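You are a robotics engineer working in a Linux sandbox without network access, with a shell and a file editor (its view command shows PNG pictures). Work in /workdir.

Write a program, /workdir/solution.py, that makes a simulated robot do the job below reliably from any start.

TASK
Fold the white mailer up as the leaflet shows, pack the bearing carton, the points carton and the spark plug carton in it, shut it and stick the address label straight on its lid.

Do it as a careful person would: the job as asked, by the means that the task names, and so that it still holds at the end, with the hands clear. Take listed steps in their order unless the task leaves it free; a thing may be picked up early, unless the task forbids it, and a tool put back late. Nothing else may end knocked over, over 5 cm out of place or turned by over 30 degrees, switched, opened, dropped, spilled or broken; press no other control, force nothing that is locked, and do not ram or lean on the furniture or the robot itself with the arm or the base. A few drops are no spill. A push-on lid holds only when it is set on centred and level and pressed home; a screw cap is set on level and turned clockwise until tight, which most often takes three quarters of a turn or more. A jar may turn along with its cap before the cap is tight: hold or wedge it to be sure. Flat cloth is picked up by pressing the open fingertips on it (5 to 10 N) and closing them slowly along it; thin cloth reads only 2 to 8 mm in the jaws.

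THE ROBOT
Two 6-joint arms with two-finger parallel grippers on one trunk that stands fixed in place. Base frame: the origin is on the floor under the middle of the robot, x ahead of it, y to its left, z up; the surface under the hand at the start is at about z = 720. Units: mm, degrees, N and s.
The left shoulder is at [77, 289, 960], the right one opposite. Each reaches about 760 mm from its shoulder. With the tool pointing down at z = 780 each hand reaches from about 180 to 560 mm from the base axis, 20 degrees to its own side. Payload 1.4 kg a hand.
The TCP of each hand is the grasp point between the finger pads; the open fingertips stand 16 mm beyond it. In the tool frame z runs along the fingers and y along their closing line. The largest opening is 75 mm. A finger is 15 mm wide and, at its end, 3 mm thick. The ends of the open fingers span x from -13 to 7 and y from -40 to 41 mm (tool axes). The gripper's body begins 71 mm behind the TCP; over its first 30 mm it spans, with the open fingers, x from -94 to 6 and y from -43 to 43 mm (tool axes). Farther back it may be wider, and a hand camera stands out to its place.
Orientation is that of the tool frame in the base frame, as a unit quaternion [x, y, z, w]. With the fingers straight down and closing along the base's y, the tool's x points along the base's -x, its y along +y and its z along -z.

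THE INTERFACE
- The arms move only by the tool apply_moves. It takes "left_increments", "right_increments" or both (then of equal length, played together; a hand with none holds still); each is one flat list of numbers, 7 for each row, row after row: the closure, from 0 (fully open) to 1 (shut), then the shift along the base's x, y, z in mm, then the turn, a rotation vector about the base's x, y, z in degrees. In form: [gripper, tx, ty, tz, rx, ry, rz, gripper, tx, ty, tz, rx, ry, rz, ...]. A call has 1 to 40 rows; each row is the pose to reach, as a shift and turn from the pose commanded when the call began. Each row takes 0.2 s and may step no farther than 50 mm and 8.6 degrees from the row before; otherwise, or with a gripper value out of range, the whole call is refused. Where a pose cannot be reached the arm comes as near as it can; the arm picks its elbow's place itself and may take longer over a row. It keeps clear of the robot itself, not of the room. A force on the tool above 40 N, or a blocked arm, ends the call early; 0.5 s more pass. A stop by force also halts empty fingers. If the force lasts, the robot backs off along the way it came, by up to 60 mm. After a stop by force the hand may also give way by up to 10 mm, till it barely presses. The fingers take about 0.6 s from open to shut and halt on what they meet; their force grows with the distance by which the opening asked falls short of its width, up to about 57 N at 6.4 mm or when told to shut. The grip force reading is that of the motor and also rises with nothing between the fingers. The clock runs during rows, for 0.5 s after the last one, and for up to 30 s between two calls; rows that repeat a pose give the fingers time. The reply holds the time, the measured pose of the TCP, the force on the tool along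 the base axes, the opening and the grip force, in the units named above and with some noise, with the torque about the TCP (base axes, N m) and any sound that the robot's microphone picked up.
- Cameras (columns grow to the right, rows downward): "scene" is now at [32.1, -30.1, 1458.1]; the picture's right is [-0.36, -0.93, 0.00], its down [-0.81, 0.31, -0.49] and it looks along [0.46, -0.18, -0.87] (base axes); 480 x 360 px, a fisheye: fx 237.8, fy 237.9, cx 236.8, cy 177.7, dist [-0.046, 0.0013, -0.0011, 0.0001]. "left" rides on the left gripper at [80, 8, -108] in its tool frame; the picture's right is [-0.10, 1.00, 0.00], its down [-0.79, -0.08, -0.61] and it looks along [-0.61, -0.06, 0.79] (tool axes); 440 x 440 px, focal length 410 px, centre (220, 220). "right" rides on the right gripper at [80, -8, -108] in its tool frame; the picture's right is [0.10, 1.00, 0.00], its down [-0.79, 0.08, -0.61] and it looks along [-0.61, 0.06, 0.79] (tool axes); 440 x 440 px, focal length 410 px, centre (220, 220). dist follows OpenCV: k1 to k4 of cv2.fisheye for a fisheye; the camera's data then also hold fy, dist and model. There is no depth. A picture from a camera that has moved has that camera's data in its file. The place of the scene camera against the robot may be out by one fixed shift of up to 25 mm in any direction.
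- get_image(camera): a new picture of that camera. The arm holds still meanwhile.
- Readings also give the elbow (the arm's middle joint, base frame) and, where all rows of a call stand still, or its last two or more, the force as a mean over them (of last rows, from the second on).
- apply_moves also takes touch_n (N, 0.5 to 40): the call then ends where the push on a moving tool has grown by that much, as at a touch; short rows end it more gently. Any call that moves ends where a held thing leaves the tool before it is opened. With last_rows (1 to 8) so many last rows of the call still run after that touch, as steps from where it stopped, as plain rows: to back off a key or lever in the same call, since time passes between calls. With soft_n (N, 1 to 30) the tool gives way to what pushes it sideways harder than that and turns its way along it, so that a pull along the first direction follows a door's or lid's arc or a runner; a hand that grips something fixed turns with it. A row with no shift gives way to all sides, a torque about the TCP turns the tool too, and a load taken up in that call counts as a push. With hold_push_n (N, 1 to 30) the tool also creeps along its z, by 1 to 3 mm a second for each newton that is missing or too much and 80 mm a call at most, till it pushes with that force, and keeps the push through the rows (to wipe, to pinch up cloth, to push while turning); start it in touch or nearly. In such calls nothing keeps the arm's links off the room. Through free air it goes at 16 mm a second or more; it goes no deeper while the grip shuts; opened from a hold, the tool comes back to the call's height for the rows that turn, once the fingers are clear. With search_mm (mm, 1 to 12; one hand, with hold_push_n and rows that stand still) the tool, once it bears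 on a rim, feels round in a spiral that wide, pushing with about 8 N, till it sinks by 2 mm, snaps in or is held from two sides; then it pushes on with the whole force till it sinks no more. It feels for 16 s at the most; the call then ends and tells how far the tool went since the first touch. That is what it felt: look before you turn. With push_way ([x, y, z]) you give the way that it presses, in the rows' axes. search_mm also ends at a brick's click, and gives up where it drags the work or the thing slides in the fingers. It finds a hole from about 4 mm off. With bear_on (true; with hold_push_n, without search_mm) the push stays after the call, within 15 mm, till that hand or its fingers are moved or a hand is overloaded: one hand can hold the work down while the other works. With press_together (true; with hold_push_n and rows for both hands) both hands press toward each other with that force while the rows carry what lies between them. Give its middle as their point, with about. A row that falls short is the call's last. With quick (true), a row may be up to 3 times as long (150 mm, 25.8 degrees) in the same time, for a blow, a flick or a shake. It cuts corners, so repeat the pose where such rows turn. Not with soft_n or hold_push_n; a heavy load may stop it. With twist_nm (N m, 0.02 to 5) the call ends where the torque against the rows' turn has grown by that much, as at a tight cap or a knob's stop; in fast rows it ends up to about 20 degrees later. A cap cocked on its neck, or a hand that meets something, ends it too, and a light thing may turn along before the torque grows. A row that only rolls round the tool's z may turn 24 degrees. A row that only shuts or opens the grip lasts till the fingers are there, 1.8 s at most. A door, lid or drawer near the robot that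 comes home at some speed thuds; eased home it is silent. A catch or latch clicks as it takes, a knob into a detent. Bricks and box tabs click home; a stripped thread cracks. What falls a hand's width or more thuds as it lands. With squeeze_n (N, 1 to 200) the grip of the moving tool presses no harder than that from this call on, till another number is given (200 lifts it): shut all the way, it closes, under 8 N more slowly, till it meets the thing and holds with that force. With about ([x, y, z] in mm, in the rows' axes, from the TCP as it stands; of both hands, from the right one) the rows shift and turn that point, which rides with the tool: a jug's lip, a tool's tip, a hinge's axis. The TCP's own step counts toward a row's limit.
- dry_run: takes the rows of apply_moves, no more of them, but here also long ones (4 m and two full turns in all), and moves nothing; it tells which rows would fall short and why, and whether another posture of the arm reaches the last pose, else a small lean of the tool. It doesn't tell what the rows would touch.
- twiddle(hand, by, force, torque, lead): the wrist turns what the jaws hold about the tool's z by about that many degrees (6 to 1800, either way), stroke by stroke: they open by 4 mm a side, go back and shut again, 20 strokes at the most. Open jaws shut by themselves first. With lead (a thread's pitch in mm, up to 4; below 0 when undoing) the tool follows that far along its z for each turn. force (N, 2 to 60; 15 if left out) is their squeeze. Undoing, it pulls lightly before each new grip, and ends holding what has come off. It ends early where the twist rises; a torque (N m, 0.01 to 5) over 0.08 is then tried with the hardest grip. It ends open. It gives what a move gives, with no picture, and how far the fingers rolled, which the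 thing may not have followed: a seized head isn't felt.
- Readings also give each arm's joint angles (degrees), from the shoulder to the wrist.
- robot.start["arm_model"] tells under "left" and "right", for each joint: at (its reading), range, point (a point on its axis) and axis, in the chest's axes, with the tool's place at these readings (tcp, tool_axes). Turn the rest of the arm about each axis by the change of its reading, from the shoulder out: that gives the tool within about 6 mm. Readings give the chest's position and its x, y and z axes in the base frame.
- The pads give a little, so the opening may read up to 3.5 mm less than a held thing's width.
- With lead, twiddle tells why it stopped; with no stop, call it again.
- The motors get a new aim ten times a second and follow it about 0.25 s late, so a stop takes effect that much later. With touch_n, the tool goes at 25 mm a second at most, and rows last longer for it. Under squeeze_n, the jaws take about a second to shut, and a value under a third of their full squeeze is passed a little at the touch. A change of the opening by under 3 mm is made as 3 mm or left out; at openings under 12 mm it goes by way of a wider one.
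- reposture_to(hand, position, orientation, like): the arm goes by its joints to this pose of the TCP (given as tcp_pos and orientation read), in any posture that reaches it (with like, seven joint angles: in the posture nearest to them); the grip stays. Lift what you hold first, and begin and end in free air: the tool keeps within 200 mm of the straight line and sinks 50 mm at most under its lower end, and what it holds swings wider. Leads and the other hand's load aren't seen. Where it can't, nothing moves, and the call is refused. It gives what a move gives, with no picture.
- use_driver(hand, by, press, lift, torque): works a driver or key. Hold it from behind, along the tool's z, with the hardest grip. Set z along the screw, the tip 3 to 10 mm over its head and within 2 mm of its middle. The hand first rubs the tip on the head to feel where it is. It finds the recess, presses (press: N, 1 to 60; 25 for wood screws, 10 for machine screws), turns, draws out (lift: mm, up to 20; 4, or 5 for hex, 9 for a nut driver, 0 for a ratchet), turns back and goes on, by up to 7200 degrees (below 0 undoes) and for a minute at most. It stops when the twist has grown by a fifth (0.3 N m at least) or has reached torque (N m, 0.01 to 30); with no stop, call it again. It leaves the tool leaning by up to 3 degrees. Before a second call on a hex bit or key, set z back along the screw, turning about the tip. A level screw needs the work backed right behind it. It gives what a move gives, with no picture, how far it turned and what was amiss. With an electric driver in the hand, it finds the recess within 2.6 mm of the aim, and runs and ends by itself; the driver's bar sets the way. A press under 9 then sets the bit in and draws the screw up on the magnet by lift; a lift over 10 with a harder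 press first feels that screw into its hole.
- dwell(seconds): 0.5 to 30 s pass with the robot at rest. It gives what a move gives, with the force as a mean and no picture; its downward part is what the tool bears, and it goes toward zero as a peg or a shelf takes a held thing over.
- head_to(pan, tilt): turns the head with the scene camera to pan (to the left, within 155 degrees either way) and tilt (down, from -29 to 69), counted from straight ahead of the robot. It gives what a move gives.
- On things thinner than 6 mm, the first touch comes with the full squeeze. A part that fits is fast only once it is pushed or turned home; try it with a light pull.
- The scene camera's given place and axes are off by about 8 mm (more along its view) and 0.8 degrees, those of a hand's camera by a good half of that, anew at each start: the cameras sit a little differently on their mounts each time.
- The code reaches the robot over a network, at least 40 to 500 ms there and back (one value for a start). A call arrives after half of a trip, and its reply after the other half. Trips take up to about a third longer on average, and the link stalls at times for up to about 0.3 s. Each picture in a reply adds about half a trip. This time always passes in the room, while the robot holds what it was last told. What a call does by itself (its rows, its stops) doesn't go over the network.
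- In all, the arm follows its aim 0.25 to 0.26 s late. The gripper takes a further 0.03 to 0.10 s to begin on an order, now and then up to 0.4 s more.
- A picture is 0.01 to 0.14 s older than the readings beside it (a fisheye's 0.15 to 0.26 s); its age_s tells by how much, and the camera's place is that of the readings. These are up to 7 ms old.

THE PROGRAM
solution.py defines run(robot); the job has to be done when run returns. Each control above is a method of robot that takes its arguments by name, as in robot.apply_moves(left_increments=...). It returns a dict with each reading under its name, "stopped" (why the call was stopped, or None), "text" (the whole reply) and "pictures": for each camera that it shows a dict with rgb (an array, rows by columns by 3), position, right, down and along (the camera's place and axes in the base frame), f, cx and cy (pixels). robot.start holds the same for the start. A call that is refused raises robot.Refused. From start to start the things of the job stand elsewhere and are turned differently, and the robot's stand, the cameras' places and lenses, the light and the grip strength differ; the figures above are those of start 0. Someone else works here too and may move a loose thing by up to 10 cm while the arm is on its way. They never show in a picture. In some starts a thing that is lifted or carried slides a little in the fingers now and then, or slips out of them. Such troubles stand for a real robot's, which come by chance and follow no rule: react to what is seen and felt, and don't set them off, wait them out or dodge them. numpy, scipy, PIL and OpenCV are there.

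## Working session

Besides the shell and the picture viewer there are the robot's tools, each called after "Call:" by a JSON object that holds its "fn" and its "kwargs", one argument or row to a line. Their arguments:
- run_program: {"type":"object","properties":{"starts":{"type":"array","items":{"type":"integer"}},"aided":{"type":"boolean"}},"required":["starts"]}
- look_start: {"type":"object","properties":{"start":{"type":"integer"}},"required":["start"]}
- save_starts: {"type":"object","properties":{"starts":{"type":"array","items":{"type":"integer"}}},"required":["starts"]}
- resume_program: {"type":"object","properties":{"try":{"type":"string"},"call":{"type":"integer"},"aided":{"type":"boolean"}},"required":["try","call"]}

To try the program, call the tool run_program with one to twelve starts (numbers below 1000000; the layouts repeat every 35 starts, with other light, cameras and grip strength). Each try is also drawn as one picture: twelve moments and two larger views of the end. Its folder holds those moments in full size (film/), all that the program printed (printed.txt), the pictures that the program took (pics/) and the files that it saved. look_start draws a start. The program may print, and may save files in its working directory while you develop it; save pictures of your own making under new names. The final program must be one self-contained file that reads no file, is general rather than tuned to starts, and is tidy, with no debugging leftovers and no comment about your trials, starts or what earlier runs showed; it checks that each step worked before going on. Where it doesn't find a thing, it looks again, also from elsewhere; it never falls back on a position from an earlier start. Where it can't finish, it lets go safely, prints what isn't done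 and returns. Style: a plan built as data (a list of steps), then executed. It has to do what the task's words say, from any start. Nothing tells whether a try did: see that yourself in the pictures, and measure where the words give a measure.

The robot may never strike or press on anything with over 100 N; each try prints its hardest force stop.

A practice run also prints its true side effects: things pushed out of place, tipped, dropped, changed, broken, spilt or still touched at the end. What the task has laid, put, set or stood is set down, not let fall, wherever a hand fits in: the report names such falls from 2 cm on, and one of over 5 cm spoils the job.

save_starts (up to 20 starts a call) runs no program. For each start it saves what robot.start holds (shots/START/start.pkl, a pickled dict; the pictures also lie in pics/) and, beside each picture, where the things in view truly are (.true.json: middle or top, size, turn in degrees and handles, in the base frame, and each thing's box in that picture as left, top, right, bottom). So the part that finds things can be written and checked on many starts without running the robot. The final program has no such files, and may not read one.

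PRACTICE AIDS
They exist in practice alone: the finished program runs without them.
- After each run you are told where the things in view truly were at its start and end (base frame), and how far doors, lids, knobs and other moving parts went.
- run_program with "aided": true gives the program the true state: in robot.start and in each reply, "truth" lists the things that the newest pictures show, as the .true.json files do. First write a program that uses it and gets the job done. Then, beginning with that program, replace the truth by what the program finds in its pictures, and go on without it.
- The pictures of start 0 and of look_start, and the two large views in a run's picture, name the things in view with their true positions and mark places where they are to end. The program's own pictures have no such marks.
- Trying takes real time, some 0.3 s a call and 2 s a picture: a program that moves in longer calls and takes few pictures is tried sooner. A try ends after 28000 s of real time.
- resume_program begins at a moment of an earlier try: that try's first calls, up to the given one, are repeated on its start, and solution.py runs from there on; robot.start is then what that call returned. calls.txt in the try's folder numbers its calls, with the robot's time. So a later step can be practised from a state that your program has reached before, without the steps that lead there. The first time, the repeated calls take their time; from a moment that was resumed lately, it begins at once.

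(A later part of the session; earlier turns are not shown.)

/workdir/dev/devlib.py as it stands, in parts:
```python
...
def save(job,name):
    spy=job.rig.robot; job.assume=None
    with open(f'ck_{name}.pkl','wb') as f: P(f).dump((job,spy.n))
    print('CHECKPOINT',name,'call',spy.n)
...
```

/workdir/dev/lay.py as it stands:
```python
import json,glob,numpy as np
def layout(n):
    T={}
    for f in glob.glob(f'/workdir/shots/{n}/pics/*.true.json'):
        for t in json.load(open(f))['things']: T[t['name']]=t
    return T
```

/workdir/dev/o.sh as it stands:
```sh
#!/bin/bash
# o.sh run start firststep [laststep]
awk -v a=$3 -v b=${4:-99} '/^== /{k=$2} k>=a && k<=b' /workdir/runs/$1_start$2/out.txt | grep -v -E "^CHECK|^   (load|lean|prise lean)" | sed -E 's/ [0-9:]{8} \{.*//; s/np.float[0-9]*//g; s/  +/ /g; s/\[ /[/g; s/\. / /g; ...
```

```bash
cd /workdir; cat dev/mock.py | head -120
```

```text
"""offline run of the plan with an ideal robot and ideal sight: mock.py layouts [first last] ; V=1 for clearances"""
import sys,os,time,numpy as np
sys.path.insert(0,'/workdir/dev'); os.makedirs('/tmp/mock',exist_ok=True); os.chdir('/tmp/mock')
from lay import layout
G={'__name__':'sol'}; exec(compile(open(os.environ.get('SOL','/workdir/solution.py')).read(),'solution.py','exec'),G); globals().update({k:v for k,v in G.items() if not k.startswith('__') and k!='print'})
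G['MOCK']=True; V=int(os.environ.get('V',0))
def call(s,control,**a):
    for arm in s.arms: arm.q=arm.goal.copy(); arm.opening=arm.width or (60 if any(f.name=="prise" for f in __import__("traceback").extract_stack()) else 0)
    s.heard+='click'; return {'stopped':None}
Rig.call=call; Rig.wait=lambda s,seconds=0:None; Rig.settle=lambda s,*a,**k:None
G['brief']=G['show']=G['save']=G['check_held']=G['log_view']=lambda *a:None
Job.look=lambda s,arm=None:type('V',(),dict(foreign=None,light=0))(); Job.locate=lambda s,*a:None; Job.calibrate=lambda s,n:None; Job.map_table=lambda s:None; Job.sight_blank=lambda s:(s.frame,0)
Job.fit=lambda s,v,f,u:(f,{'lid':90},1); Job.find=lambda s,finder,what:s.label if what=='label' else finder.__self__.frame
Carton.find=lambda s,v,w:s.frame; Carton.note=0; G['fit_place']=lambda v,i,f,frame,rise=0:(frame,1); G['seek']=lambda v,p,f,*a:f; G['label_is_on']=lambda *a:True; Carton.coloured=lambda *a:(1,0)
def links(side,q):
    P=chain(side,q)[1]
    return np.vstack([np.linspace(P[2],P[3],16),np.linspace(P[3],P[4],5)])
def cloud(side,q,w,fingers):
    p,n=hand_cloud(side,w); keep=np.ones(len(p),bool) if fingers else ~np.isin(n,('f1','f2'))
    return apply(chain(side,q)[0],p[keep]),n[keep]
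def hgap(qa,wa,qb,wb,fingers):
    if np.linalg.norm((chain(1,qa)[0]-chain(-1,qb)[0])[:3,3])>480: return 999,''
    a,na=cloud(1,qa,wa,fingers); b,nb=cloud(-1,qb,wb,fingers); la,lb=links(1,qa),links(-1,qb); ta,tb=cKDTree(a),cKDTree(b)
    d,i=ta.query(b,distance_upper_bound=120); j=d.argmin(); out=[(d[j],na[min(i[j],len(a)-1)]+'/'+nb[j])]
    d,i=ta.query(lb); out.append((d.min()-35,na[i[d.argmin()]]+'/link')); d,i=tb.query(la); out.append((d.min()-35,'link/'+nb[i[d.argmin()]]))
    out.append((cKDTree(la).query(lb)[0].min()-70,'link/link'))
    return min(out)
_send=Rig.send; _move=G['_rmove']
BL=[]
def move(s,paths,speed=120.0,**o):
    BL.clear()
    before={arm:(arm.goal,arm.aim,arm.width) for arm in s.arms}; sent={}; n0=len(LEANS); trace={arm:[] for arm in s.arms}; give=Arm.give
    def g(arm,q,f):
        if sys._getframe(1).f_code.co_name=='move': trace[arm].append(q); BL.append((round(40+6*max(1.3*np.linalg.norm(f[:3])-1.5,0)-12-gap(chain(arm.side,q)[0],chain(arm.side,q+give(arm,q,1.3*f))[0])[0]),arm.name[0],round(np.linalg.norm(f[:3]),1)))
        return give(arm,q,f)
    Arm.give=g; Rig.send=lambda s,aims,**o:sent.update(aims)
    try: _move(s,paths,speed,**o)
    finally: Arm.give=give; Rig.send=_send
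    n=max(map(len,sent.values())); job=JOBS[0]; notes={}; gc=gw=(999,'')
    things=[(c.name[:5],cKDTree(face_points(c.faces(c.frame),5))) for c in job.cartons]+[('feeder',cKDTree(face_points(feeder_faces(job.label),6)))]
    for k in sorted(set(range(0,n,max(1,n//6)))|{n-1}) if V else ():
        st=[(trace[a][k],*sent[a][k]) if a in sent else before[a] for a in s.arms]
        true=[x[0]+a.bent(x[0],a.errors) for a,x in zip(s.arms,st)]
        gc=min(gc,hgap(st[0][1],st[0][2],st[1][1],st[1][2],False)); gw=min(gw,hgap(true[0],st[0][2],true[1],st[1][2],True))
        for a,x in zip(s.arms,st):
            if a not in sent: continue
            dq=np.abs(x[1]-x[0]).max()
            if dq>11: notes[a.name[0]+' LOAD']=min(notes.get(a.name[0]+' LOAD',(99,)),(-dq,''))
            p=apply(a.tip_at(x[0])@inv(TIP),hand_cloud(a.side,x[2])[0][::3])
            for nm,tree in things:
                d=tree.query(p,distance_upper_bound=9)[0].min()
                if d<8 and not any(f.name in('pick','set_down','pack','move_aside') and getattr(sys._getframe(i).f_locals.get('carton'),'name','')[:5]==nm for i,f in enumerate(__import__('traceback').extract_stack()[::-1])): notes[a.name[0]+' '+nm]=min(notes.get(a.name[0]+' '+nm,(99,)),(d,''))
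            ang=getattr(job,'assume',None)
            if ang is not None and V>1:
                for c in clearances(a.side,a.tip_at(x[0]),x[2],ang((k+1)/n) if callable(ang) else ang,job.frame,near=6):
                    key,_,v=c.partition('='); key,_,at=key.partition('@'); key=a.name[0]+' '+key
                    if 'ROOM' not in key: notes[key]=min(notes.get(key,(99,)),(float(v.split()[0]) if v else 0,at))
    for a in sent: a.aim,a.width=sent[a][-1]
    call(s,'')
    t=' '.join(['cmd %.0f %s'%gc]*int(gc[0]<40)+['true %.0f %s'%gw]*int(gw[0]<15)+['[%s%s %.0f]'%(k,'@'+v[1] if v[1] else '',v[0]) for k,v in notes.items()])
    lean=max(LEANS[n0:],key=lambda l:l[1],default=('',0))
    if lean[1]>(5 if V else 10): t+=' lean %s %.0f'%lean
    if min(BL)[0]<8: t+=' BLOCK %d %s %s'%min(BL)
    if t: print('    %s:'%'/'.join('%s%d'%(f.name[:9],f.lineno) for f in __import__('traceback').extract_stack()[-4:] if f.filename=='solution.py' and f.name not in ('move','follow','swing','draw_back','swing_to')),t)
Rig.follow=lambda s,paths,most=6,speed=80,**o:move(s,paths,speed,**o)
Rig.move=move
_drag=drag; _shove=shove
def drag(job,T): print('    drag',T[:2,3].round(),round(yaw_of(T))); _drag(job,T)
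def shove(job,a,T): print('    shove',a.name,T[:2,3].round(),round(yaw_of(T))); _shove(job,a,T)
G['drag']=drag; G['shove']=shove
#MAIN
first,last=map(int,sys.argv[2:4]) if len(sys.argv)>3 else (0,99)
for n in eval('['+sys.argv[1]+']'):
    class R: start=pickle.load(open(f'/workdir/shots/{n}/start.pkl','rb')); Refused=KeyError
    job=Job(Spy(R())); JOBS[:]=[job]; T=layout(n); t0=time.time()
    fr=lambda name,d,turn=0:on_table(*T[name]['centre'][:2],T[name]['yaw']+turn) if name in T else on_table(*d)
    job.frame=fr('white mailer',None); job.label=shift(z=75)@fr('address label',(560,-330,0),90)
    for c,d,turn in zip(job.cartons,((585,336,10),(520,-200,0),(600,420,0)),(0,90,0)): c.frame=fr(c.name,d,turn)
    edge=min([300]+[c.frame[0,3]-38 for c in job.cartons]+[job.frame[0,3]-110])
    job.table=(GRID[...,0]>edge)&(GRID[...,0]<1000)&(np.abs(GRID[...,1]-job.frame[1,3])<600)
    ex,e0,e1={27:(850,-150,250),16:(810,-200,200),17:(840,-200,200),15:(800,-300,130),6:(715,-90,380),12:(700,-230,200),13:(690,-220,130),14:(650,-250,130),20:(705,-70,360),25:(720,-100,300),11:(735,-200,250),33:(735,-100,300),23:(745,-150,250),10:(735,-200,280),32:(735,-100,300)}.get(n,(765,-300,300)); job.tall=(GRID[...,0]>ex)&(GRID[...,0]<950)&(GRID[...,1]>e0)&(GRID[...,1]<e1)
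    job.clutter=footprint(laid(*f) for f in feeder_faces(job.label)+label_faces(job.label))|job.tall
    job.park(); print('#### layout',n,[(round(P[0,3]),round(P[1,3]),round(yaw_of(P))) for s in STATIONS for P in [s.place(job)]])
    for k,step in enumerate(make_plan(job)):
        if k>last: break
        job.assume=dict(job.angles)
        if k<first:
            job.angles.update({3:{"right inner":19},4:{"left inner":19},5:{"front":11},7:{"left wing":14},9:{"left front ear":92,"left back ear":92},11:{"right front ear":92,"right back ear":92}}.get(k,{}))
            if step.at: job.frame=step.at.place(job)
            if k==2:
                for c,p in zip(job.cartons,((500,480,20),(340,-420,-20),(370,480,20))): c.frame=on_table(*p)
            if step.action is pack: job.cartons.remove(step.arguments[0])
            job.angles.update({m:u[0] for m,u in step.bends.items()}); continue
        if V: print('  ==',k,step.title)
        LOADS.clear()
        try: step.do(job); os.environ.get('L') and print('  load',k,step.title,[max([l[1:] for l in LOADS if l[0]==n],default=0) for n in ('left','right')])
        except Failed as e: print('  FAILED',k,step.title,e,[(f.name,f.lineno) for f in __import__('traceback').extract_tb(e.__traceback__)][2:-1]); job.assume=None; job.let_go(); job.angles.update({m:u[0] for m,u in step.bends.items()})
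    print('   %.0f s'%(time.time()-t0))
```

```bash
cd /workdir; cat src/e_job.py src/k_plan.py
```

```text
# ---------------------------------------------------------------- the robot at the table

HEAD = dict(pan=0.0, tilt=58.0)
CREASES = {      # how far each kind may have sprung since it was last seen, and the angles that it may stand at
    "front": (4, 0, 100), "back": (4, 0, 100), "lid": (5, -60, 100), "tuck": (6, 0, 140), "ear": (10, -60, 100),
    "wing": (8, -30, 140), "inner": (6, 0, 110), "outer": (2, 0, 100), "top": (3, 0, 100)}


def face_points(faces, step=12.0):
    """Points on the edges of faces, and on the lines from there to their middles."""
    rims = [apply(T, np.vstack([edge_points(polygon, min(step, np.ptp(polygon, axis=0).max() - 1))[0],
                                np.c_[polygon, np.zeros(len(polygon))]])) for T, polygon in faces]
    return np.vstack([np.linspace(rim, rim.mean(0), 3, endpoint=False).reshape(-1, 3) for rim in rims])


def footprint(polygons):
    """The cells of the map that some outlines cover."""
    mask = np.zeros(GRID.shape[:2], np.uint8)
    for polygon in polygons:
        cv2.fillPoly(mask, [np.round(cell(polygon) * 8).astype(np.int32)], 1, shift=3)
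    return mask > 0


def laid(T, polygon):
    return apply(T, np.c_[polygon, np.zeros(len(polygon))])


def distance_to(cells):
    """A function that gives how far points lie from some cells of the map."""
    distances = PITCH * np.minimum(cv2.distanceTransform((~cells).astype(np.uint8), cv2.DIST_L2, 5), 200)
    return lambda points: sample(distances, cell(points))


class Job:
    """The robot, and what it knows of the things on the table."""

    def __init__(self, robot):
        self.rig = Rig(robot)
        self.left, self.right = self.arms = self.rig.arms
        self.survey = Survey(self.arms)
        self.masks = {}             # where each hand's open fingers leave its camera's view free
        self.frame = None           # the mailer's
        self.angles = {}            # of its creases that have been bent
        self.cartons = list_cartons()       # those that are still on the table
        self.label = None           # its frame on the feeder
        self.table = self.tall = self.clutter = np.zeros(GRID.shape[:2], bool)
        self.scene = None, None     # the count of calls when the newest scene picture was taken, and that picture
        self.setbacks = 0           # how often the present step has failed
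        self.backdrop = 1.0         # where the scene camera has the bare table behind the mailer

    def other(self, arm):
        return self.right if arm is self.left else self.left

    # Looking

    def look(self, arm=None):
        """A picture from an arm's camera or from the scene camera, with its corrected pose."""
        name = arm.name if arm else "scene"
        if not arm and self.scene[0] == self.rig.calls:
            return copy(self.scene[1])
        self.rig.wait()
        view = View(self.rig.call("get_image", camera=name)["pictures"][name])
        if arm:
            view.given, view.pose = arm.q, arm.camera(arm.q, arm.errors)
            view.free = self.masks.get(arm, view.free)
        else:
            view.given, view.pose = view.pose, view.pose @ nudge(self.survey.scene_error)
        for seen in self.arms:
            if seen is not arm:
                view.hide(*seen.body(seen.q, seen.opening))
        #@ log_view(self,view,name)
        if not arm:
            self.scene = self.rig.calls, view
        return copy(view)

    def locate(self, *unsure):
        """Finds the mailer anew, and the angles of its creases; those named may stand at any angle."""
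        for attempt in range(2):
            view = self.look()
            view.free = view.free * self.backdrop
            frame, angles, share = self.fit(view, self.frame, unsure)
            if share < 0.92:
                frame, angles, share = self.fit(view, frame, unsure, angles)
            if share < 0.85:
                other = seek(view, [(np.clip(2 * view.card, 0, 1), lambda T: mailer_faces(T, self.angles))],
                             self.frame, 126, range(-35, 36, 5), 6.0)
                frame, angles, share = max((frame, angles, share), self.fit(view, other, unsure), key=lambda fit: fit[2])
            #@ log_locate(self,frame,angles,share,unsure)
            if share > 0.55:
                self.frame, self.angles = frame, angles
                return
            self.park()
        raise Failed("the mailer isn't seen as it should be")

    def fit(self, view, frame, unsure, angles=None):
        angles = dict(angles or self.angles)
        for _ in range(2 if unsure else 1):
            for name in unsure:
                angles[name] = best_angle(view, frame, angles, name, np.arange(*CREASES[name.split()[-1]][1:], 8.0))
                angles[name] = best_angle(view, frame, angles, name, angles[name] + np.arange(-6, 7, 2.0))
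            frame, angles, share = fit_mailer(view, frame, angles, {name: CREASES[name.split()[-1]][0] for name in angles})
        return frame, angles, share

    def confirm(self):
        """With a hand on its way to the mailer: checks that it still lies there."""
        before = self.frame
        self.locate()
        if max(np.divide(gap(before, self.frame), (15, 6))) > 1:
            raise Moved("the mailer has been moved")

    def find(self, finder, what):
        """Looks for a thing with the scene camera, then with the hands' cameras from round the table."""
        where = grown(self.table, -4)
        frame = finder(self.look(), where)
        if frame is None:
            self.park()
            frame = finder(self.look(), where)
        for arm in self.arms:
            for x, y, azimuth in ((330, 430, 60), (470, 400, 20), (420, 220, 0)):
                if frame is None:
                    self.swing_to(arm, Way(shift(x, y * arm.side, TABLE + 280) @ heading(azimuth * arm.side, 95, 180), OPEN))
                    frame = finder(self.look(arm), where)
            if frame is None:
                self.park(arm)
        if frame is None:
            raise Failed("the %s isn't found" % what)
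        return frame

    def map_table(self):
        """Finds the table and all that stands on it."""
        self.park()
        view = self.look()
        self.table = find_table(view)
        self.label = self.find(find_label, "label")
        for carton in self.cartons:
            carton.frame = self.find(carton.find, carton.name)
        loose = grown(view.cover(blank_faces(self.frame) + [f for c in self.cartons for f in c.faces(c.frame)]), 4)
        feeder = view.cover(feeder_faces(self.label) + label_faces(self.label))
        other = grown((view.foreign > 0.6) & ~loose & (view.free > 0), -1)
        self.tall = grown(grown(view.plan(other & ~grown(feeder, 4)) > 0.5, -2) & grown(self.table, -8), 3)
        self.clutter = self.tall | footprint(laid(*face) for face in feeder_faces(self.label) + label_faces(self.label))
        top = view.cover([(shift(z=TABLE), cv2.convexHull(np.float32(GRID[self.table][:, :2]))[:, 0])])
        self.backdrop = 1.0 - grown(other | (feeder > 0) | (top == 0), 2)
        #@ log_map(self,view)

    # Moving through free air

    def obstacles(self, but=None):
        faces = mailer_faces(self.frame, self.angles)[::2] if self.frame is not None else []
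        if self.label is not None:
            faces += feeder_faces(self.label) + label_faces(self.label)
        for carton in self.cartons:
            faces += carton.faces(carton.frame) if carton is not but and carton.frame is not None else []
        rim = GRID[self.tall & ~grown(self.tall, -1)][::3]
        return cKDTree(np.vstack([rim + (0.15 * z, 0, TABLE + z) for z in range(10, 300, 30)] + ([face_points(faces)] if faces else [[UP]])))

    def clearance(self, arm, q, width, obstacles, load=0.0):
        """How far an arm, with a load of that radius in its fingers, keeps from the things, the table and the other arm."""
        middles, radii = arm.body(q, width)
        other = self.other(arm)
        others, sizes = other.body(other.goal, other.width)
        tip = arm.tip_at(q)[:3, 3]
        return min((obstacles.query(middles)[0] - radii).min(), (middles[:, 2] - radii).min() - TABLE,
                   (np.linalg.norm(middles[:, None] - others, axis=2) - radii[:, None] - sizes).min(),
                   obstacles.query(tip)[0] - load)

    def swing_to(self, arm, way, carrying=None):
        """Takes a hand by its joints to a pose, over whatever stands between."""
        way, obstacles = as_way(way), self.obstacles(carrying)
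        width = max(arm.width, way.width or 0)
        load = max(carrying.size) / 2 if carrying else 0
        clear = lambda q: self.clearance(arm, q, width, obstacles, load)
        end = arm.solve(way.tip)
        needed, routes = min(14, clear(arm.goal) - 2, clear(end) - 2), []
        for rise in (0, 25, 50, 90, 140, 200):
            level = min(arm.wanted[2, 3], way.tip[2, 3]) + rise
            try:
                route = [arm.solve(shift(z=max(level - T[2, 3], rise / 2)) @ T) for T in (arm.wanted, way.tip) if rise] + [end]
            except Failed:
                continue
            routes.append((min(clear(q) for a, b in zip([arm.goal] + route, route)
                               for q in np.linspace(a, b, 3 + int(np.abs(b - a).max() / 6))), route))
            if routes[-1][0] >= needed:
                break
        least, route = max(routes, key=lambda found: found[0])
        #@ if least<needed: print('   tight swing',arm.name,round(least),round(needed),way.tip[:3,3].round())
        self.rig.move({arm: [Way(joints=q) for q in route[:-1]] + [Way(width=way.width, joints=end)]}, 120 if carrying else 200)
        if arm.adrift and not carrying and clear(end) > 30:
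            self.rig.anchor(arm)

    def park(self, *arms):
        for arm in arms or sorted(self.arms, key=lambda arm: -arm.wanted[2, 3]):
            rest = tool((230, 500 * arm.side, 930), -UP, rotate(rz(45 * arm.side), (-1, 0, 0)))
            if gap(arm.wanted, rest)[0] > 5:
                self.swing_to(arm, rest)

    # Paths at the mailer are given in its frame and as for the left hand; the right hand mirrors them.

    def placed(self, paths):
        return {arm: [as_way(way).placed(self.frame, arm.side) for way in ways] for arm, ways in paths.items()}

    def handiest(self, arm, choices, ways_for):
        """The first of some choices whose ways a hand reaches with room to spare, or else the one with the most room."""
        return max(choices, key=lambda choice: min(8, arm.room(*(way.tip for way in self.placed({arm: ways_for(choice)})[arm]))))

    def move(self, arm, *ways, **options):
        self.rig.move(self.placed({arm: ways}), **options)

    def follow(self, arm, *ways, **options):
        self.rig.follow(self.placed({arm: ways}), **options)

    def swing(self, arm, way, carrying=None):
        self.swing_to(arm, self.placed({arm: [way]})[arm][0], carrying)

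    def draw_back(self, arm, distance, **options):
        self.rig.move({arm: [SLACK, arm.wanted @ shift(z=-distance)]}, **options)

    def stand_off(self, *arms):
        """Takes hands to where they wait beside the mailer without hiding it."""
        for arm in arms:
            self.swing_to(arm, shift(330, np.clip(self.frame[1, 3], -40, 120) + 370 * arm.side, TABLE + 190)
                          @ heading(15 * arm.side, 80, 180))

    def let_go(self):
        """Brings both hands clear, whatever they were doing."""
        for arm in self.arms:
            arm.goal, arm.push, arm.extra = arm.q.copy(), np.zeros(6), np.zeros(3)
            self.rig.move({arm: [SLACK]})
        for arm in sorted(self.arms, key=lambda arm: -arm.wanted[2, 3]):
            for act in (lambda: self.rig.grip(arm, min(arm.opening + 16, OPEN)), lambda: self.draw_back(arm, 70, speed=50),
                        lambda: self.park(arm)):
                try:
                    act()
                except Failed:
                    arm.goal = arm.q.copy()

    # Calibration

    def survey_poses(self, arm, count):
        """Varied poses, well over the table, from which a hand's camera sees the blank."""
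        random, poses, obstacles = np.random.default_rng(len(self.survey.sightings)), [], self.obstacles()
        while len(poses) < count:
            T = rz(random.uniform(-80, 20) * arm.side) @ ry(180 - random.uniform(-20, 45)) @ rx(random.uniform(-25, 25))
            T = T @ rz(random.uniform(-100, 100))
            camera = T @ inv(TIP) @ arm.lens
            target = apply(self.frame, [random.uniform(-130, 130), random.uniform(-60, 170), 0])
            T[:3, 3] = target - rotate(camera, [0, -0.2, 1]) * random.uniform(230, 340) - camera[:3, 3]
            q, room = arm.exact(T)
            if room > 12 and camera[2, 2] < -0.55 and T[2, 3] > TABLE + 115 and T[0, 3] > 230:
                if self.clearance(arm, q, OPEN, obstacles) > 45:
                    poses.append(q)
        route = [arm.goal]
        while poses:
            route.append(poses.pop(int(np.argmin([np.abs(q - route[-1]).max() for q in poses]))))
        return route[1:]

    def sight_blank(self):
        """Finds the flat blank with the scene camera."""
        self.park()
        view = self.look()
        frame, share = find_blank(view)
        if share < 0.45:
            raise Failed("the flat mailer isn't found")
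        return frame, view

    def calibrate(self, count):
        """Learns the errors of the arms and cameras from pictures of the blank where it lies now."""
        survey = self.survey
        self.frame, scene = self.sight_blank()
        survey.places.append([*self.frame[:2, 3], yaw_of(self.frame)])
        survey.add(None, scene, scene.given, *match_blank(scene, self.frame, 3)[:2])
        for arm in self.arms:
            views = []
            for q in self.survey_poses(arm, count):
                self.swing_to(arm, Way(arm.tip_at(q), OPEN))
                views.append(self.look(arm))
            if gap(self.sight_blank()[0], on_table(*survey.places[-1]))[0] > 8:
                raise Moved("the mailer has been moved")
            if arm not in self.masks:
                tips, hand = find_tips(views)
                survey.tips[arm], self.masks[arm] = (views[0], tips), 1.0 - grown(hand, 3).astype(np.float32)
            used = 0
            for view in views:
                view.free, view.pose = self.masks[arm], arm.camera(view.given, arm.errors)
                frame, information, share = match_blank(view, on_table(*survey.places[-1]), 45 if used < 3 else 15)
                if share > 0.7:
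                    survey.add(arm, view, view.given, frame, information)
                    sizes = survey.solve()
                    used += 1
            #@ print('   cal',arm.name,used,sizes.round(1))
            if used < count / 2:
                raise Failed("the %s hand's camera doesn't see the blank well" % arm.name)
        self.frame = on_table(*survey.places[-1])


# ---------------------------------------------------------------- the plan

class Step:
    """One step of the job: what to do, and how to tell that it worked.

    bends gives, for each crease that the step moves, its usual angle afterwards, and the least and most allowed.
    """

    def __init__(self, title, action, *arguments, bends=None, check=None, at=None, tries=3):
        self.title, self.action, self.arguments = title, action, arguments
        self.bends, self.check, self.at, self.tries = bends or {}, check, at, tries

    def do(self, job):
        if self.at:
            bring(job, self.at)
        self.action(job, *self.arguments)
        job.angles.update({name: usual for name, (usual, *_) in self.bends.items()})
        if self.at or self.bends:
            job.locate(*self.bends)
        for name, (_, *limits) in self.bends.items():
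            if limits and not limits[0] <= job.angles[name] <= limits[1]:
                raise Failed("the %s stands at %.0f degrees" % (name, job.angles[name]))
        if self.check and not self.check(job, *self.arguments):
            raise Failed("it isn't seen to be done")


def look_round(job):
    job.rig.call("head_to", **HEAD)
    job.frame = job.sight_blank()[0]
    job.map_table()


def learn_errors(job, count):
    job.calibrate(count)
    job.map_table()


def side_steps(arm, station):
    side = arm.name
    return [Step("fold the %s ears in" % side, fold_ears, arm, at=station,
                 bends={side + " front ear": (92, 40, 120), side + " back ear": (92, 40, 120),
                        "front": (90, 74, 110), "back": (90, 74, 110)}),
            Step("roll the %s wall over" % side, fold_side, arm, at=station,
                 bends={side + " outer": (90, 80, 100), side + " top": (80,), side + " inner": (100, 60, 160)})]


def make_plan(job):
    left, right = job.arms
    return [
        Step("find the things", look_round),
        Step("check the arms and cameras", learn_errors, 9),
        Step("lay the mailer ready", learn_errors, 7, at=FLAT),
        Step("lift the right wall's edge", prise_side, right, at=FLAT),
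        Step("lift the left wall's edge", prise_side, left, at=FLAT),
        Step("lift the front wall's edge", prise_front, left, at=FLAT),
        Step("fold the front wall up", fold_front, left,
             bends={"left front ear": (-30,), "right front ear": (-30,), "front": (84, 68, 110)}),
        Step("lift the left wing's edge", prise_wing, left),
        Step("fold the back wall up", fold_back, left,
             bends={"left wing": (5,), "left back ear": (-20,), "right back ear": (-20,), "back": (85, 68, 110), "lid": (0,)}),
        *side_steps(left, LEFT_SIDE),
        *side_steps(right, RIGHT_SIDE),
        *[Step("pack the " + carton.name, pack, carton, at=SHUTTING, check=is_packed, tries=5) for carton in job.cartons],
        Step("fold the left wing in", fold_wing, left, at=SHUTTING, bends={"left wing": (103, 93, 160)}),
        Step("fold the right wing in", fold_wing, right, at=SHUTTING, bends={"right wing": (103, 93, 160)}),
        Step("fold the tuck in", fold_tuck, right, bends={"lid": (-5,), "tuck": (58, 35, 110)}),
        Step("shut the lid", shut_lid, right, check=lid_is_shut),
        Step("stick the label on", stick_label, right, check=label_is_on)]


def carry_out(job, step):
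    for job.setbacks in range(step.tries):
        try:
            step.do(job)
            return True
        except (Failed, job.rig.robot.Refused) as trouble:
            print("Trouble as I tried to %s: %s." % (step.title, trouble))
            #@ if STRICT and not isinstance(trouble,Moved) and 'slipped' not in str(trouble): return False
            job.let_go()
    return False


def run(robot):
    job = Job(robot)
    plan = make_plan(job)
    for number, step in enumerate(plan):
        if not carry_out(job, step):
            print("Not done: " + "; ".join(step.title for step in plan[number:]) + ".")
            return
    job.park()
    print("The mailer is folded, packed, shut and labelled.")
```

```bash
cd /workdir; sed -i "s/G\['log_view'\]=lambda \*a:None/G['log_view']=lambda *a,**k:None/" dev/mock.py; V=1 timeout 500 python3 -u dev/mock.py 21 19 20 2>&1 | tail -40 | cut -c1-200
```

```text
#### layout 21 [(416, 20, -90), (415, 30, -88), (389, 90, -88), (440, 0, -90)]
  == 19 shut the lid
    shut_lid2071:  BLOCK -4 r 3.5
    shut_lid2071:  BLOCK -4 r 3.5
    shut_lid2071:  BLOCK -2 r 3.5
    shut_lid2071:  BLOCK 1 r 3.5
    shut_lid2071:  BLOCK 3 r 3.5
    shut_lid2071:  BLOCK 6 r 3.5
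    do2212/shut_lid2074:  BLOCK -3 r 6.0
    do2212/shut_lid2074:  BLOCK -14 r 9.0
    do2212/shut_lid2078:  BLOCK -7 r 7.2
  == 20 stick the label on
   label 30 5 [ 0.  0. -6.] 0.0 1
    do2212/stick_lab2151/peel_labe2137: [r feeder 6]
    do2212/stick_lab2151/peel_labe2142: [r feeder 7]
    do2212/stick_lab2164: cmd 26 plate/plate
    do2212/stick_lab2168: cmd 32 plate/plate
   4 s
```

Call:
{"fn": "resume_program", "kwargs": {
  "try": "093_start21",
  "call": 1305,
  "aided": true
}}

```text
start 21: the program ran to its end; ended at 2293 s after 58 calls; force stops 0; side effects: pk mailer flap is still touched; picture: runs/094_start21/film.png
truly, at the start (base frame, mm): white mailer middle [426.0, 30.0, 721.0], turned -81.0 degrees; bearing carton middle [583.0, 246.0, 729.0], turned -21.0 degrees; white mailer inside top [429.0, 30.0, 723.0], turned -81.0 degrees; points carton middle [482.0, -301.0, 730.0], turned -98.0 degrees; spark plug carton middle [401.0, 323.0, 732.0], turned 136.0 degrees; address label middle [558.0, -283.0, 795.0], turned -92.0 degrees; white mailer right front ear middle [355.0, -110.0, 721.0], turned to -0.0 degrees (shut 90.0, open 0.0); white mailer right wall top middle [451.0, -136.0, 721.0], turned to 0.0 degrees (shut 90.0, open 0.0); white mailer right outer wall middle [446.0, -103.0, 721.0], turned to 0.0 degrees (shut 90.0, open 0.0); white mailer right inner wall middle [456.0, -169.0, 721.0], turned to 0.0 degrees (shut 90.0, open 0.0); white mailer left front ear middle [316.0, 142.0, 721.0], turned to -0.0 degrees (shut 90.0, open 0.0); white mailer left outer wall middle [405.0, 162.0, 721.0], turned to 0.0 degrees (shut 90.0, open 0.0); white mailer left wall top middle [400.0, 196.0, 721.0], turned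 to 0.0 degrees (shut 90.0, open 0.0); white mailer front wall middle [335.0, 16.0, 721.0], turned to 0.0 degrees (shut 90.0, open 0.0); white mailer left inner wall middle [395.0, 229.0, 721.0], turned to 0.0 degrees (shut 90.0, open 0.0); white mailer right back ear middle [535.0, -82.0, 721.0], turned to 0.0 degrees (shut 90.0, open 0.0)
truly, at the end (base frame, mm): white mailer middle [440.0, -5.0, 721.0], turned -90.0 degrees; points carton middle [418.0, 15.0, 733.0], turned -90.0 degrees; address label middle [558.0, -283.0, 795.0], turned -92.0 degrees; white mailer tuck flap middle [373.0, -5.0, 815.0], turned to 70.0 degrees (shut 90.0, open 0.0); white mailer lid middle [446.0, -5.0, 808.0], turned to 63.1 degrees (shut 90.0, open 0.0); white mailer right lid wing middle [436.0, -92.0, 789.0], turned to 103.1 degrees (shut 90.0, open 0.0); white mailer front wall middle [378.0, -5.0, 752.0], turned to 89.7 degrees (shut 90.0, open 0.0); white mailer left wall top middle [439.0, 95.0, 783.0], turned to 77.9 degrees (shut 90.0, open 0.0); label feeder middle [596.0, -285.0, 757.0], turned -92.0 degrees
truly, parts that move: white mailer right front ear turns from 90 (shut) to 0 (open) degrees: -0 at the start, -0 to -0 on the way, -0 at the end; white mailer right wall top turns from 90 (shut) to 0 (open) degrees: 0 at the start, 0 to 79.1 on the way, 76.6 at the end; white mailer right outer wall turns from 90 (shut) to 0 (open) degrees: 0 at the start, 0 to 0 on the way, 0 at the end; white mailer right inner wall turns from 90 (shut) to 0 (open) degrees: 0 at the start, 0 to 102.6 on the way, 102.6 at the end; white mailer left front ear turns from 90 (shut) to 0 (open) degrees: -0 at the start, -0 to 89.6 on the way, 89.6 at the end; white mailer left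 outer wall turns from 90 (shut) to 0 (open) degrees: 0 at the start, 0 to 89.7 on the way, 89.7 at the end; white mailer left wall top turns from 90 (shut) to 0 (open) degrees: 0 at the start, 0 to 79.3 on the way, 77.9 at the end; white mailer front wall turns from 90 (shut) to 0 (open) degrees: 0 at the start, 0 to 90.3 on the way, 89.7 at the end
Trouble as I tried to shut the lid: the tuck doesn't go in.
GAVE UP shut the lid
```

```bash
cd /workdir; W=200 dev/o.sh 094 21 19; ls runs/094_start21/*.png; tail -22 runs/094_start21/moves.txt | cut -c1-170
```

```text
== 19 shut the lid
[1308] at [436 -4] -89.7 share 0.88 err [6.6 1.7 0.3] Rin=96/102 b=78/89 lid=15/-1 tuck=37/52
[1319] before r [19.7 69.6 222.7] F[-0.5 1.9 0.2] w58 g0 bW=89 fW=90 lid=-1 tuck=52 [429,-6,721] -90
[1321] t58 r [19.3 70 211.4] F[0.1 0 1.1] w58 g0 bW=89 fW=90 lid=0 tuck=54 [429,-6,721] -90
[1323] t60 r [20.4 55.5 203.7] F[-0.5 2.6 0.9] w58 g0 bW=90 fW=90 lid=4 tuck=59 [429,-6,721] -90
[1326] t62 r [22 42.9 200.8] F[-0.5 2.8 1.2] w58 g0 bW=91 fW=90 lid=7 tuck=63 [429,-6,721] -90
[1328] t66 r [19.4 34.2 197.5] F[-0.8 2.6 1.8] w58 g0 bW=91 fW=90 lid=8 tuck=72 [429,-6,721] -90
[1330] t71 r [20.8 25.4 188.4] F[-0.7 2.3 2.2] w58 g0 bW=91 fW=90 lid=11 tuck=80 [429,-6,721] -90
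[1332] t77 r [21.6 25.9 183.2] F[0.3 -1.6 1.7] w58 g0 bW=91 fW=90 lid=11 tuck=85 [429,-6,721] -90
[1334] t83 r [20.5 22.3 175.4] F[0.9 -1.8 2.5] w58 g0 bW=91 fW=90 lid=14 tuck=90 [429,-6,721] -90
[1336] t89 r [22.4 21.1 169.1] F[0.3 -2.4 2.5] w55 g0 bW=91 fW=90 lid=15 tuck=94 [429,-6,721] -90
[1338] t95 r [22.2 21.6 164.6] F[0.2 -2.6 2.9] w55 g0 bW=91 fW=90 lid=15 tuck=97 [429,-6,721] -90
[1340] t101 r [21.5 21.2 159 ] F[0.5 -3.1 2.6] w52 g1 bW=91 fW=90 lid=10 tuck=106 [429,-6,721] -90
[1342] t107 r [21.6 23.5 153.4] F[0.8 -3.5 2.7] w49 g1 bW=91 fW=90 lid=10 tuck=112 [429,-6,721] -90
[1345] t113 r [21.2 26.9 153.3] F[1.1 -3.5 3.9] w47 g3 bW=91 fW=90 Llidwing=103 lid=9 Rlidwing=103 tuck=115 [429,-6,721] -90
[1348] t113 r [21 25.5 152.3] F[0.1 0.2 5.1] w47 g2 bW=91 fW=90 Llidwing=103 lid=9 Rlidwing=103 tuck=115 [429,-6,721] -90
[1352] squeezed r [20.6 22.3 153.4] F[0.6 -0.2 6.3] w41 g8 bW=91 fW=90 lid=12 Rlidwing=103 tuck=115 [429,-6,721] -90
[1353] a22 drift 0 [-1 -1 5] r [19.1 9.3 147.4] F[0 1.8 5 ] w41 g7 bW=91 fW=90 lid=20 Rlidwing=103 tuck=115 [429,-6,721] -90
[1354] a30 drift -4 [-1 -8 0] r [19.3 -8.4 134.8] F[0.1 -0.3 5.8] w36 g8 bW=91 fW=90 lid=35 Rlidwing=103 tuck=115 [429,-6,721] -90
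[1355] a38 drift -4 [-1 -4 -5] r [19 -18.2 124.6] F[-0.1 1 1.8] w36 g6 bW=91 fW=90 lid=43 Rlidwing=103 tuck=115 [429,-6,721] -90
[1356] a46 drift -6 [-2 -6 -2] r [18.5 -28.5 117.3] F[-0.4 -0.3 2.5] w21 g6 bW=91 fW=90 lid=56 Rlidwing=103 tuck=115 [434,-5,721] -90
 [1357] STOP stopped in row 4 (right hand): the held thing left the tool; the commanded pose is now the measured one
 stop dev ('r', array([0.1, -0.8, 1.3, -0.8, 1.7, -0.7]), array([6., 2]), array([37., 17., 128., -3., 74., -57]))
[1359] a54 drift -6 [-0 -4 -3] r [19.7 -39.4 116.1] F[-0.8 0.3 1.7] w0 g6 bW=91 fW=90 lid=63 Rlidwing=103 tuck=70 [440,-5,721] -90
Trouble as I tried to shut the lid: the tuck doesn't go in.
GAVE UP shut the lid
[1363] failed l [-373 -105.6 189.3] F[-0.4 -0.1 -0.7] w40 r [19.7 -39.3 116.1] F[-0.9 0.4 0.8] w0 | fW=90 LWtop=78 lid=63 Rlidwing=103 tuck=70 | [440, -5, 721] yaw -90 tilt 0
runs/094_start21/film.png
runs/094_start21/s_1319_before_right.png
runs/094_start21/s_1326_t62_right.png
runs/094_start21/s_1345_t113_right.png
runs/094_start21/s_1348_t113_right.png
runs/094_start21/s_1352_squeezed_right.png
runs/094_start21/s_1361_failed_scene.png
runs/094_start21/s_1362_failed_left.png
runs/094_start21/s_1363_failed_right.png
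1306 r want[ 70.  70. 236.] miss[ 2. -2. -4.] push[0. 0. 0.] w58 g0 dq[ 0.  1. -2. -0. -2. -2.]
1309 r want[ 20.  70. 225.] miss[-1. -6. -2.] push[0. 0. 0.] w58 g0 dq[-0.  2. -2. -0.  1.  0.]
1320 r want[ 20.  70. 211.] miss[ 0. -2.  2.] push[ 0.2 -0.1  0.3] w58 g0 dq[-0.  1.  2. -2. -1.  0.]
1322 r want[ 20.  56. 208.] miss[-0. -2. -3.] push[ 0.2 -0.3 -0.5] w58 g0 dq[ 0. -2.  2. -1.  1.  0.]
1324 r want[ 20.  43. 204.] miss[ 1. -1. -3.] push[ 0.4 -0.4 -0.8] w58 g0 dq[ 0. -1.  1. -0.  1.  0.]
1327 r want[ 20.  33. 198.] miss[-1.  1. -1.] push[ 0.3 -0.1 -1.2] w58 g0 dq[ 0. -1.  2. -0.  1. -0.]
1329 r want[ 20.  23. 190.] miss[ 0.  2. -2.] push[ 0.5  0.2 -1.8] w58 g0 dq[ 0. -1.  2.  0.  2.  0.]
1331 r want[ 20.  21. 183.] miss[1. 6. 1.] push[ 0.6  0.1 -2. ] w58 g0 dq[ 0.  2. -0.  3.  1.  0.]
1333 r want[ 20.  20. 176.] miss[ 1.  3. -1.] push[ 0.5 -0.1 -2.5] w58 g0 dq[ 0.  2. -0.  3.  0.  0.]
1335 r want[ 20.  20. 170.] miss[ 3.  0. -2.] push[ 0.5 -0.1 -2.8] w55 g0 dq[-0.  2. -1.  2.  0. -0.]
1337 r want[ 20.  21. 165.] miss[ 3.  0. -1.] push[ 0.2  0.  -3.3] w55 g0 dq[-0.  2. -0.  1.  0. -1.]
1339 r want[ 20.  21. 160.] miss[ 1. -1. -1.] push[-0.   0.2 -3.5] w52 g1 dq[-0.  2. -1.  1.  1. -1.]
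1341 r want[ 20.  22. 155.] miss[ 1.  2. -2.] push[-0.2  0.5 -3.7] w49 g1 dq[-0.  3. -1.  1.  0. -1.]
1343 r want[ 20.  23. 151.] miss[1. 4. 2.] push[-0.3  0.6 -3.6] w47 g2 dq[-0.  2.  1. -1.  0. -1.]
1346 r want[ 20.  23. 151.] miss[1. 3. 2.] push[-0.6  0.2 -4.1] w47 g2 dq[-0.  2.  0. -0.  0. -1.]
1353 r want[ 20.  11. 143.] miss[-1. -1.  5.] push[-0.8  0.2 -4.3] w41 g7 dq[ 0.  1.  2. -1.  2.  0.]
1354 r want[ 20.  -0. 135.] miss[-1. -8.  0.] push[-0.9  0.2 -4.5] w36 g8 dq[ 0.  0.  2. -2.  2. -0.]
1355 r want[ 20. -14. 130.] miss[-1. -4. -5.] push[-0.8  0.3 -3.8] w36 g6 dq[ 0. -1.  2. -0.  1.  0.]
1356 r want[ 20. -23. 119.] miss[-2. -6. -2.] push[-0.3  0.3 -2.4] w21 g6 dq[-0. -0.  1. -0.  1. -1.]
1359 r want[ 20. -36. 119.] miss[-0. -4. -3.] push[ 0.   0.4 -1.7] w0 g6 dq[ 0. -1.  1. -0.  1. -1.]
```

```bash
cd /workdir; cat dev/sheet.py | head -30; python3 - <<'E'
from PIL import Image
import glob
f=['s_1319_before_right','s_1326_t62_right','s_1348_t113_right','s_1352_squeezed_right','s_1363_failed_right']
ims=[Image.open(f'runs/094_start21/{n}.png') for n in f]+[Image.open('runs/094_start21/s_1361_failed_scene.png').crop((130,40,350,260)).resize((440,440))]
S=Image.new('RGB',(1320,880))
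for i,im in enumerate(ims): S.paste(im,((i%3)*440,(i//3)*440))
S.save('/tmp/s.png')
E
```

```text
import cv2,glob,sys,os,numpy as np
# contact sheet of the s_*.png of the newest (or given) run: sheet.py [run] [pattern] [first] [last] [size]
run=sys.argv[1] if len(sys.argv)>1 and sys.argv[1]!='-' else os.path.basename(max(glob.glob('/workdir/runs/*'),key=os.path.getmtime))
pat=sys.argv[2] if len(sys.argv)>2 else ''
f=sorted(glob.glob(f'/workdir/runs/{run}/s_*{pat}*.png'),key=lambda x:int(os.path.basename(x).split('_')[1]))
if len(sys.argv)>4: f=f[int(sys.argv[3]):int(sys.argv[4])]
S=int(sys.argv[5]) if len(sys.argv)>5 else 330
ims=[]
for x in f:
    im=cv2.imread(x); im=im[70:270,140:340] if 'scene' in x else im[::-1,::-1]
    im=cv2.resize(im,(S,S),interpolation=cv2.INTER_CUBIC if 'scene' in x else cv2.INTER_AREA); cv2.putText(im,os.path.basename(x)[2:-4],(3,14),0,.5,(0,255,255),1); ims.append(im)
if os.path.exists('/workdir/v/a.png'): os.remove('/workdir/v/a.png')
if ims:
    n=min(len(ims),1700//S); ims+=[0*ims[0]]*(-len(ims)%n)
    cv2.imwrite('/workdir/v/a.png',np.vstack([np.hstack(ims[i:i+n]) for i in range(0,len(ims),n)]))
print(run,len(f))
```

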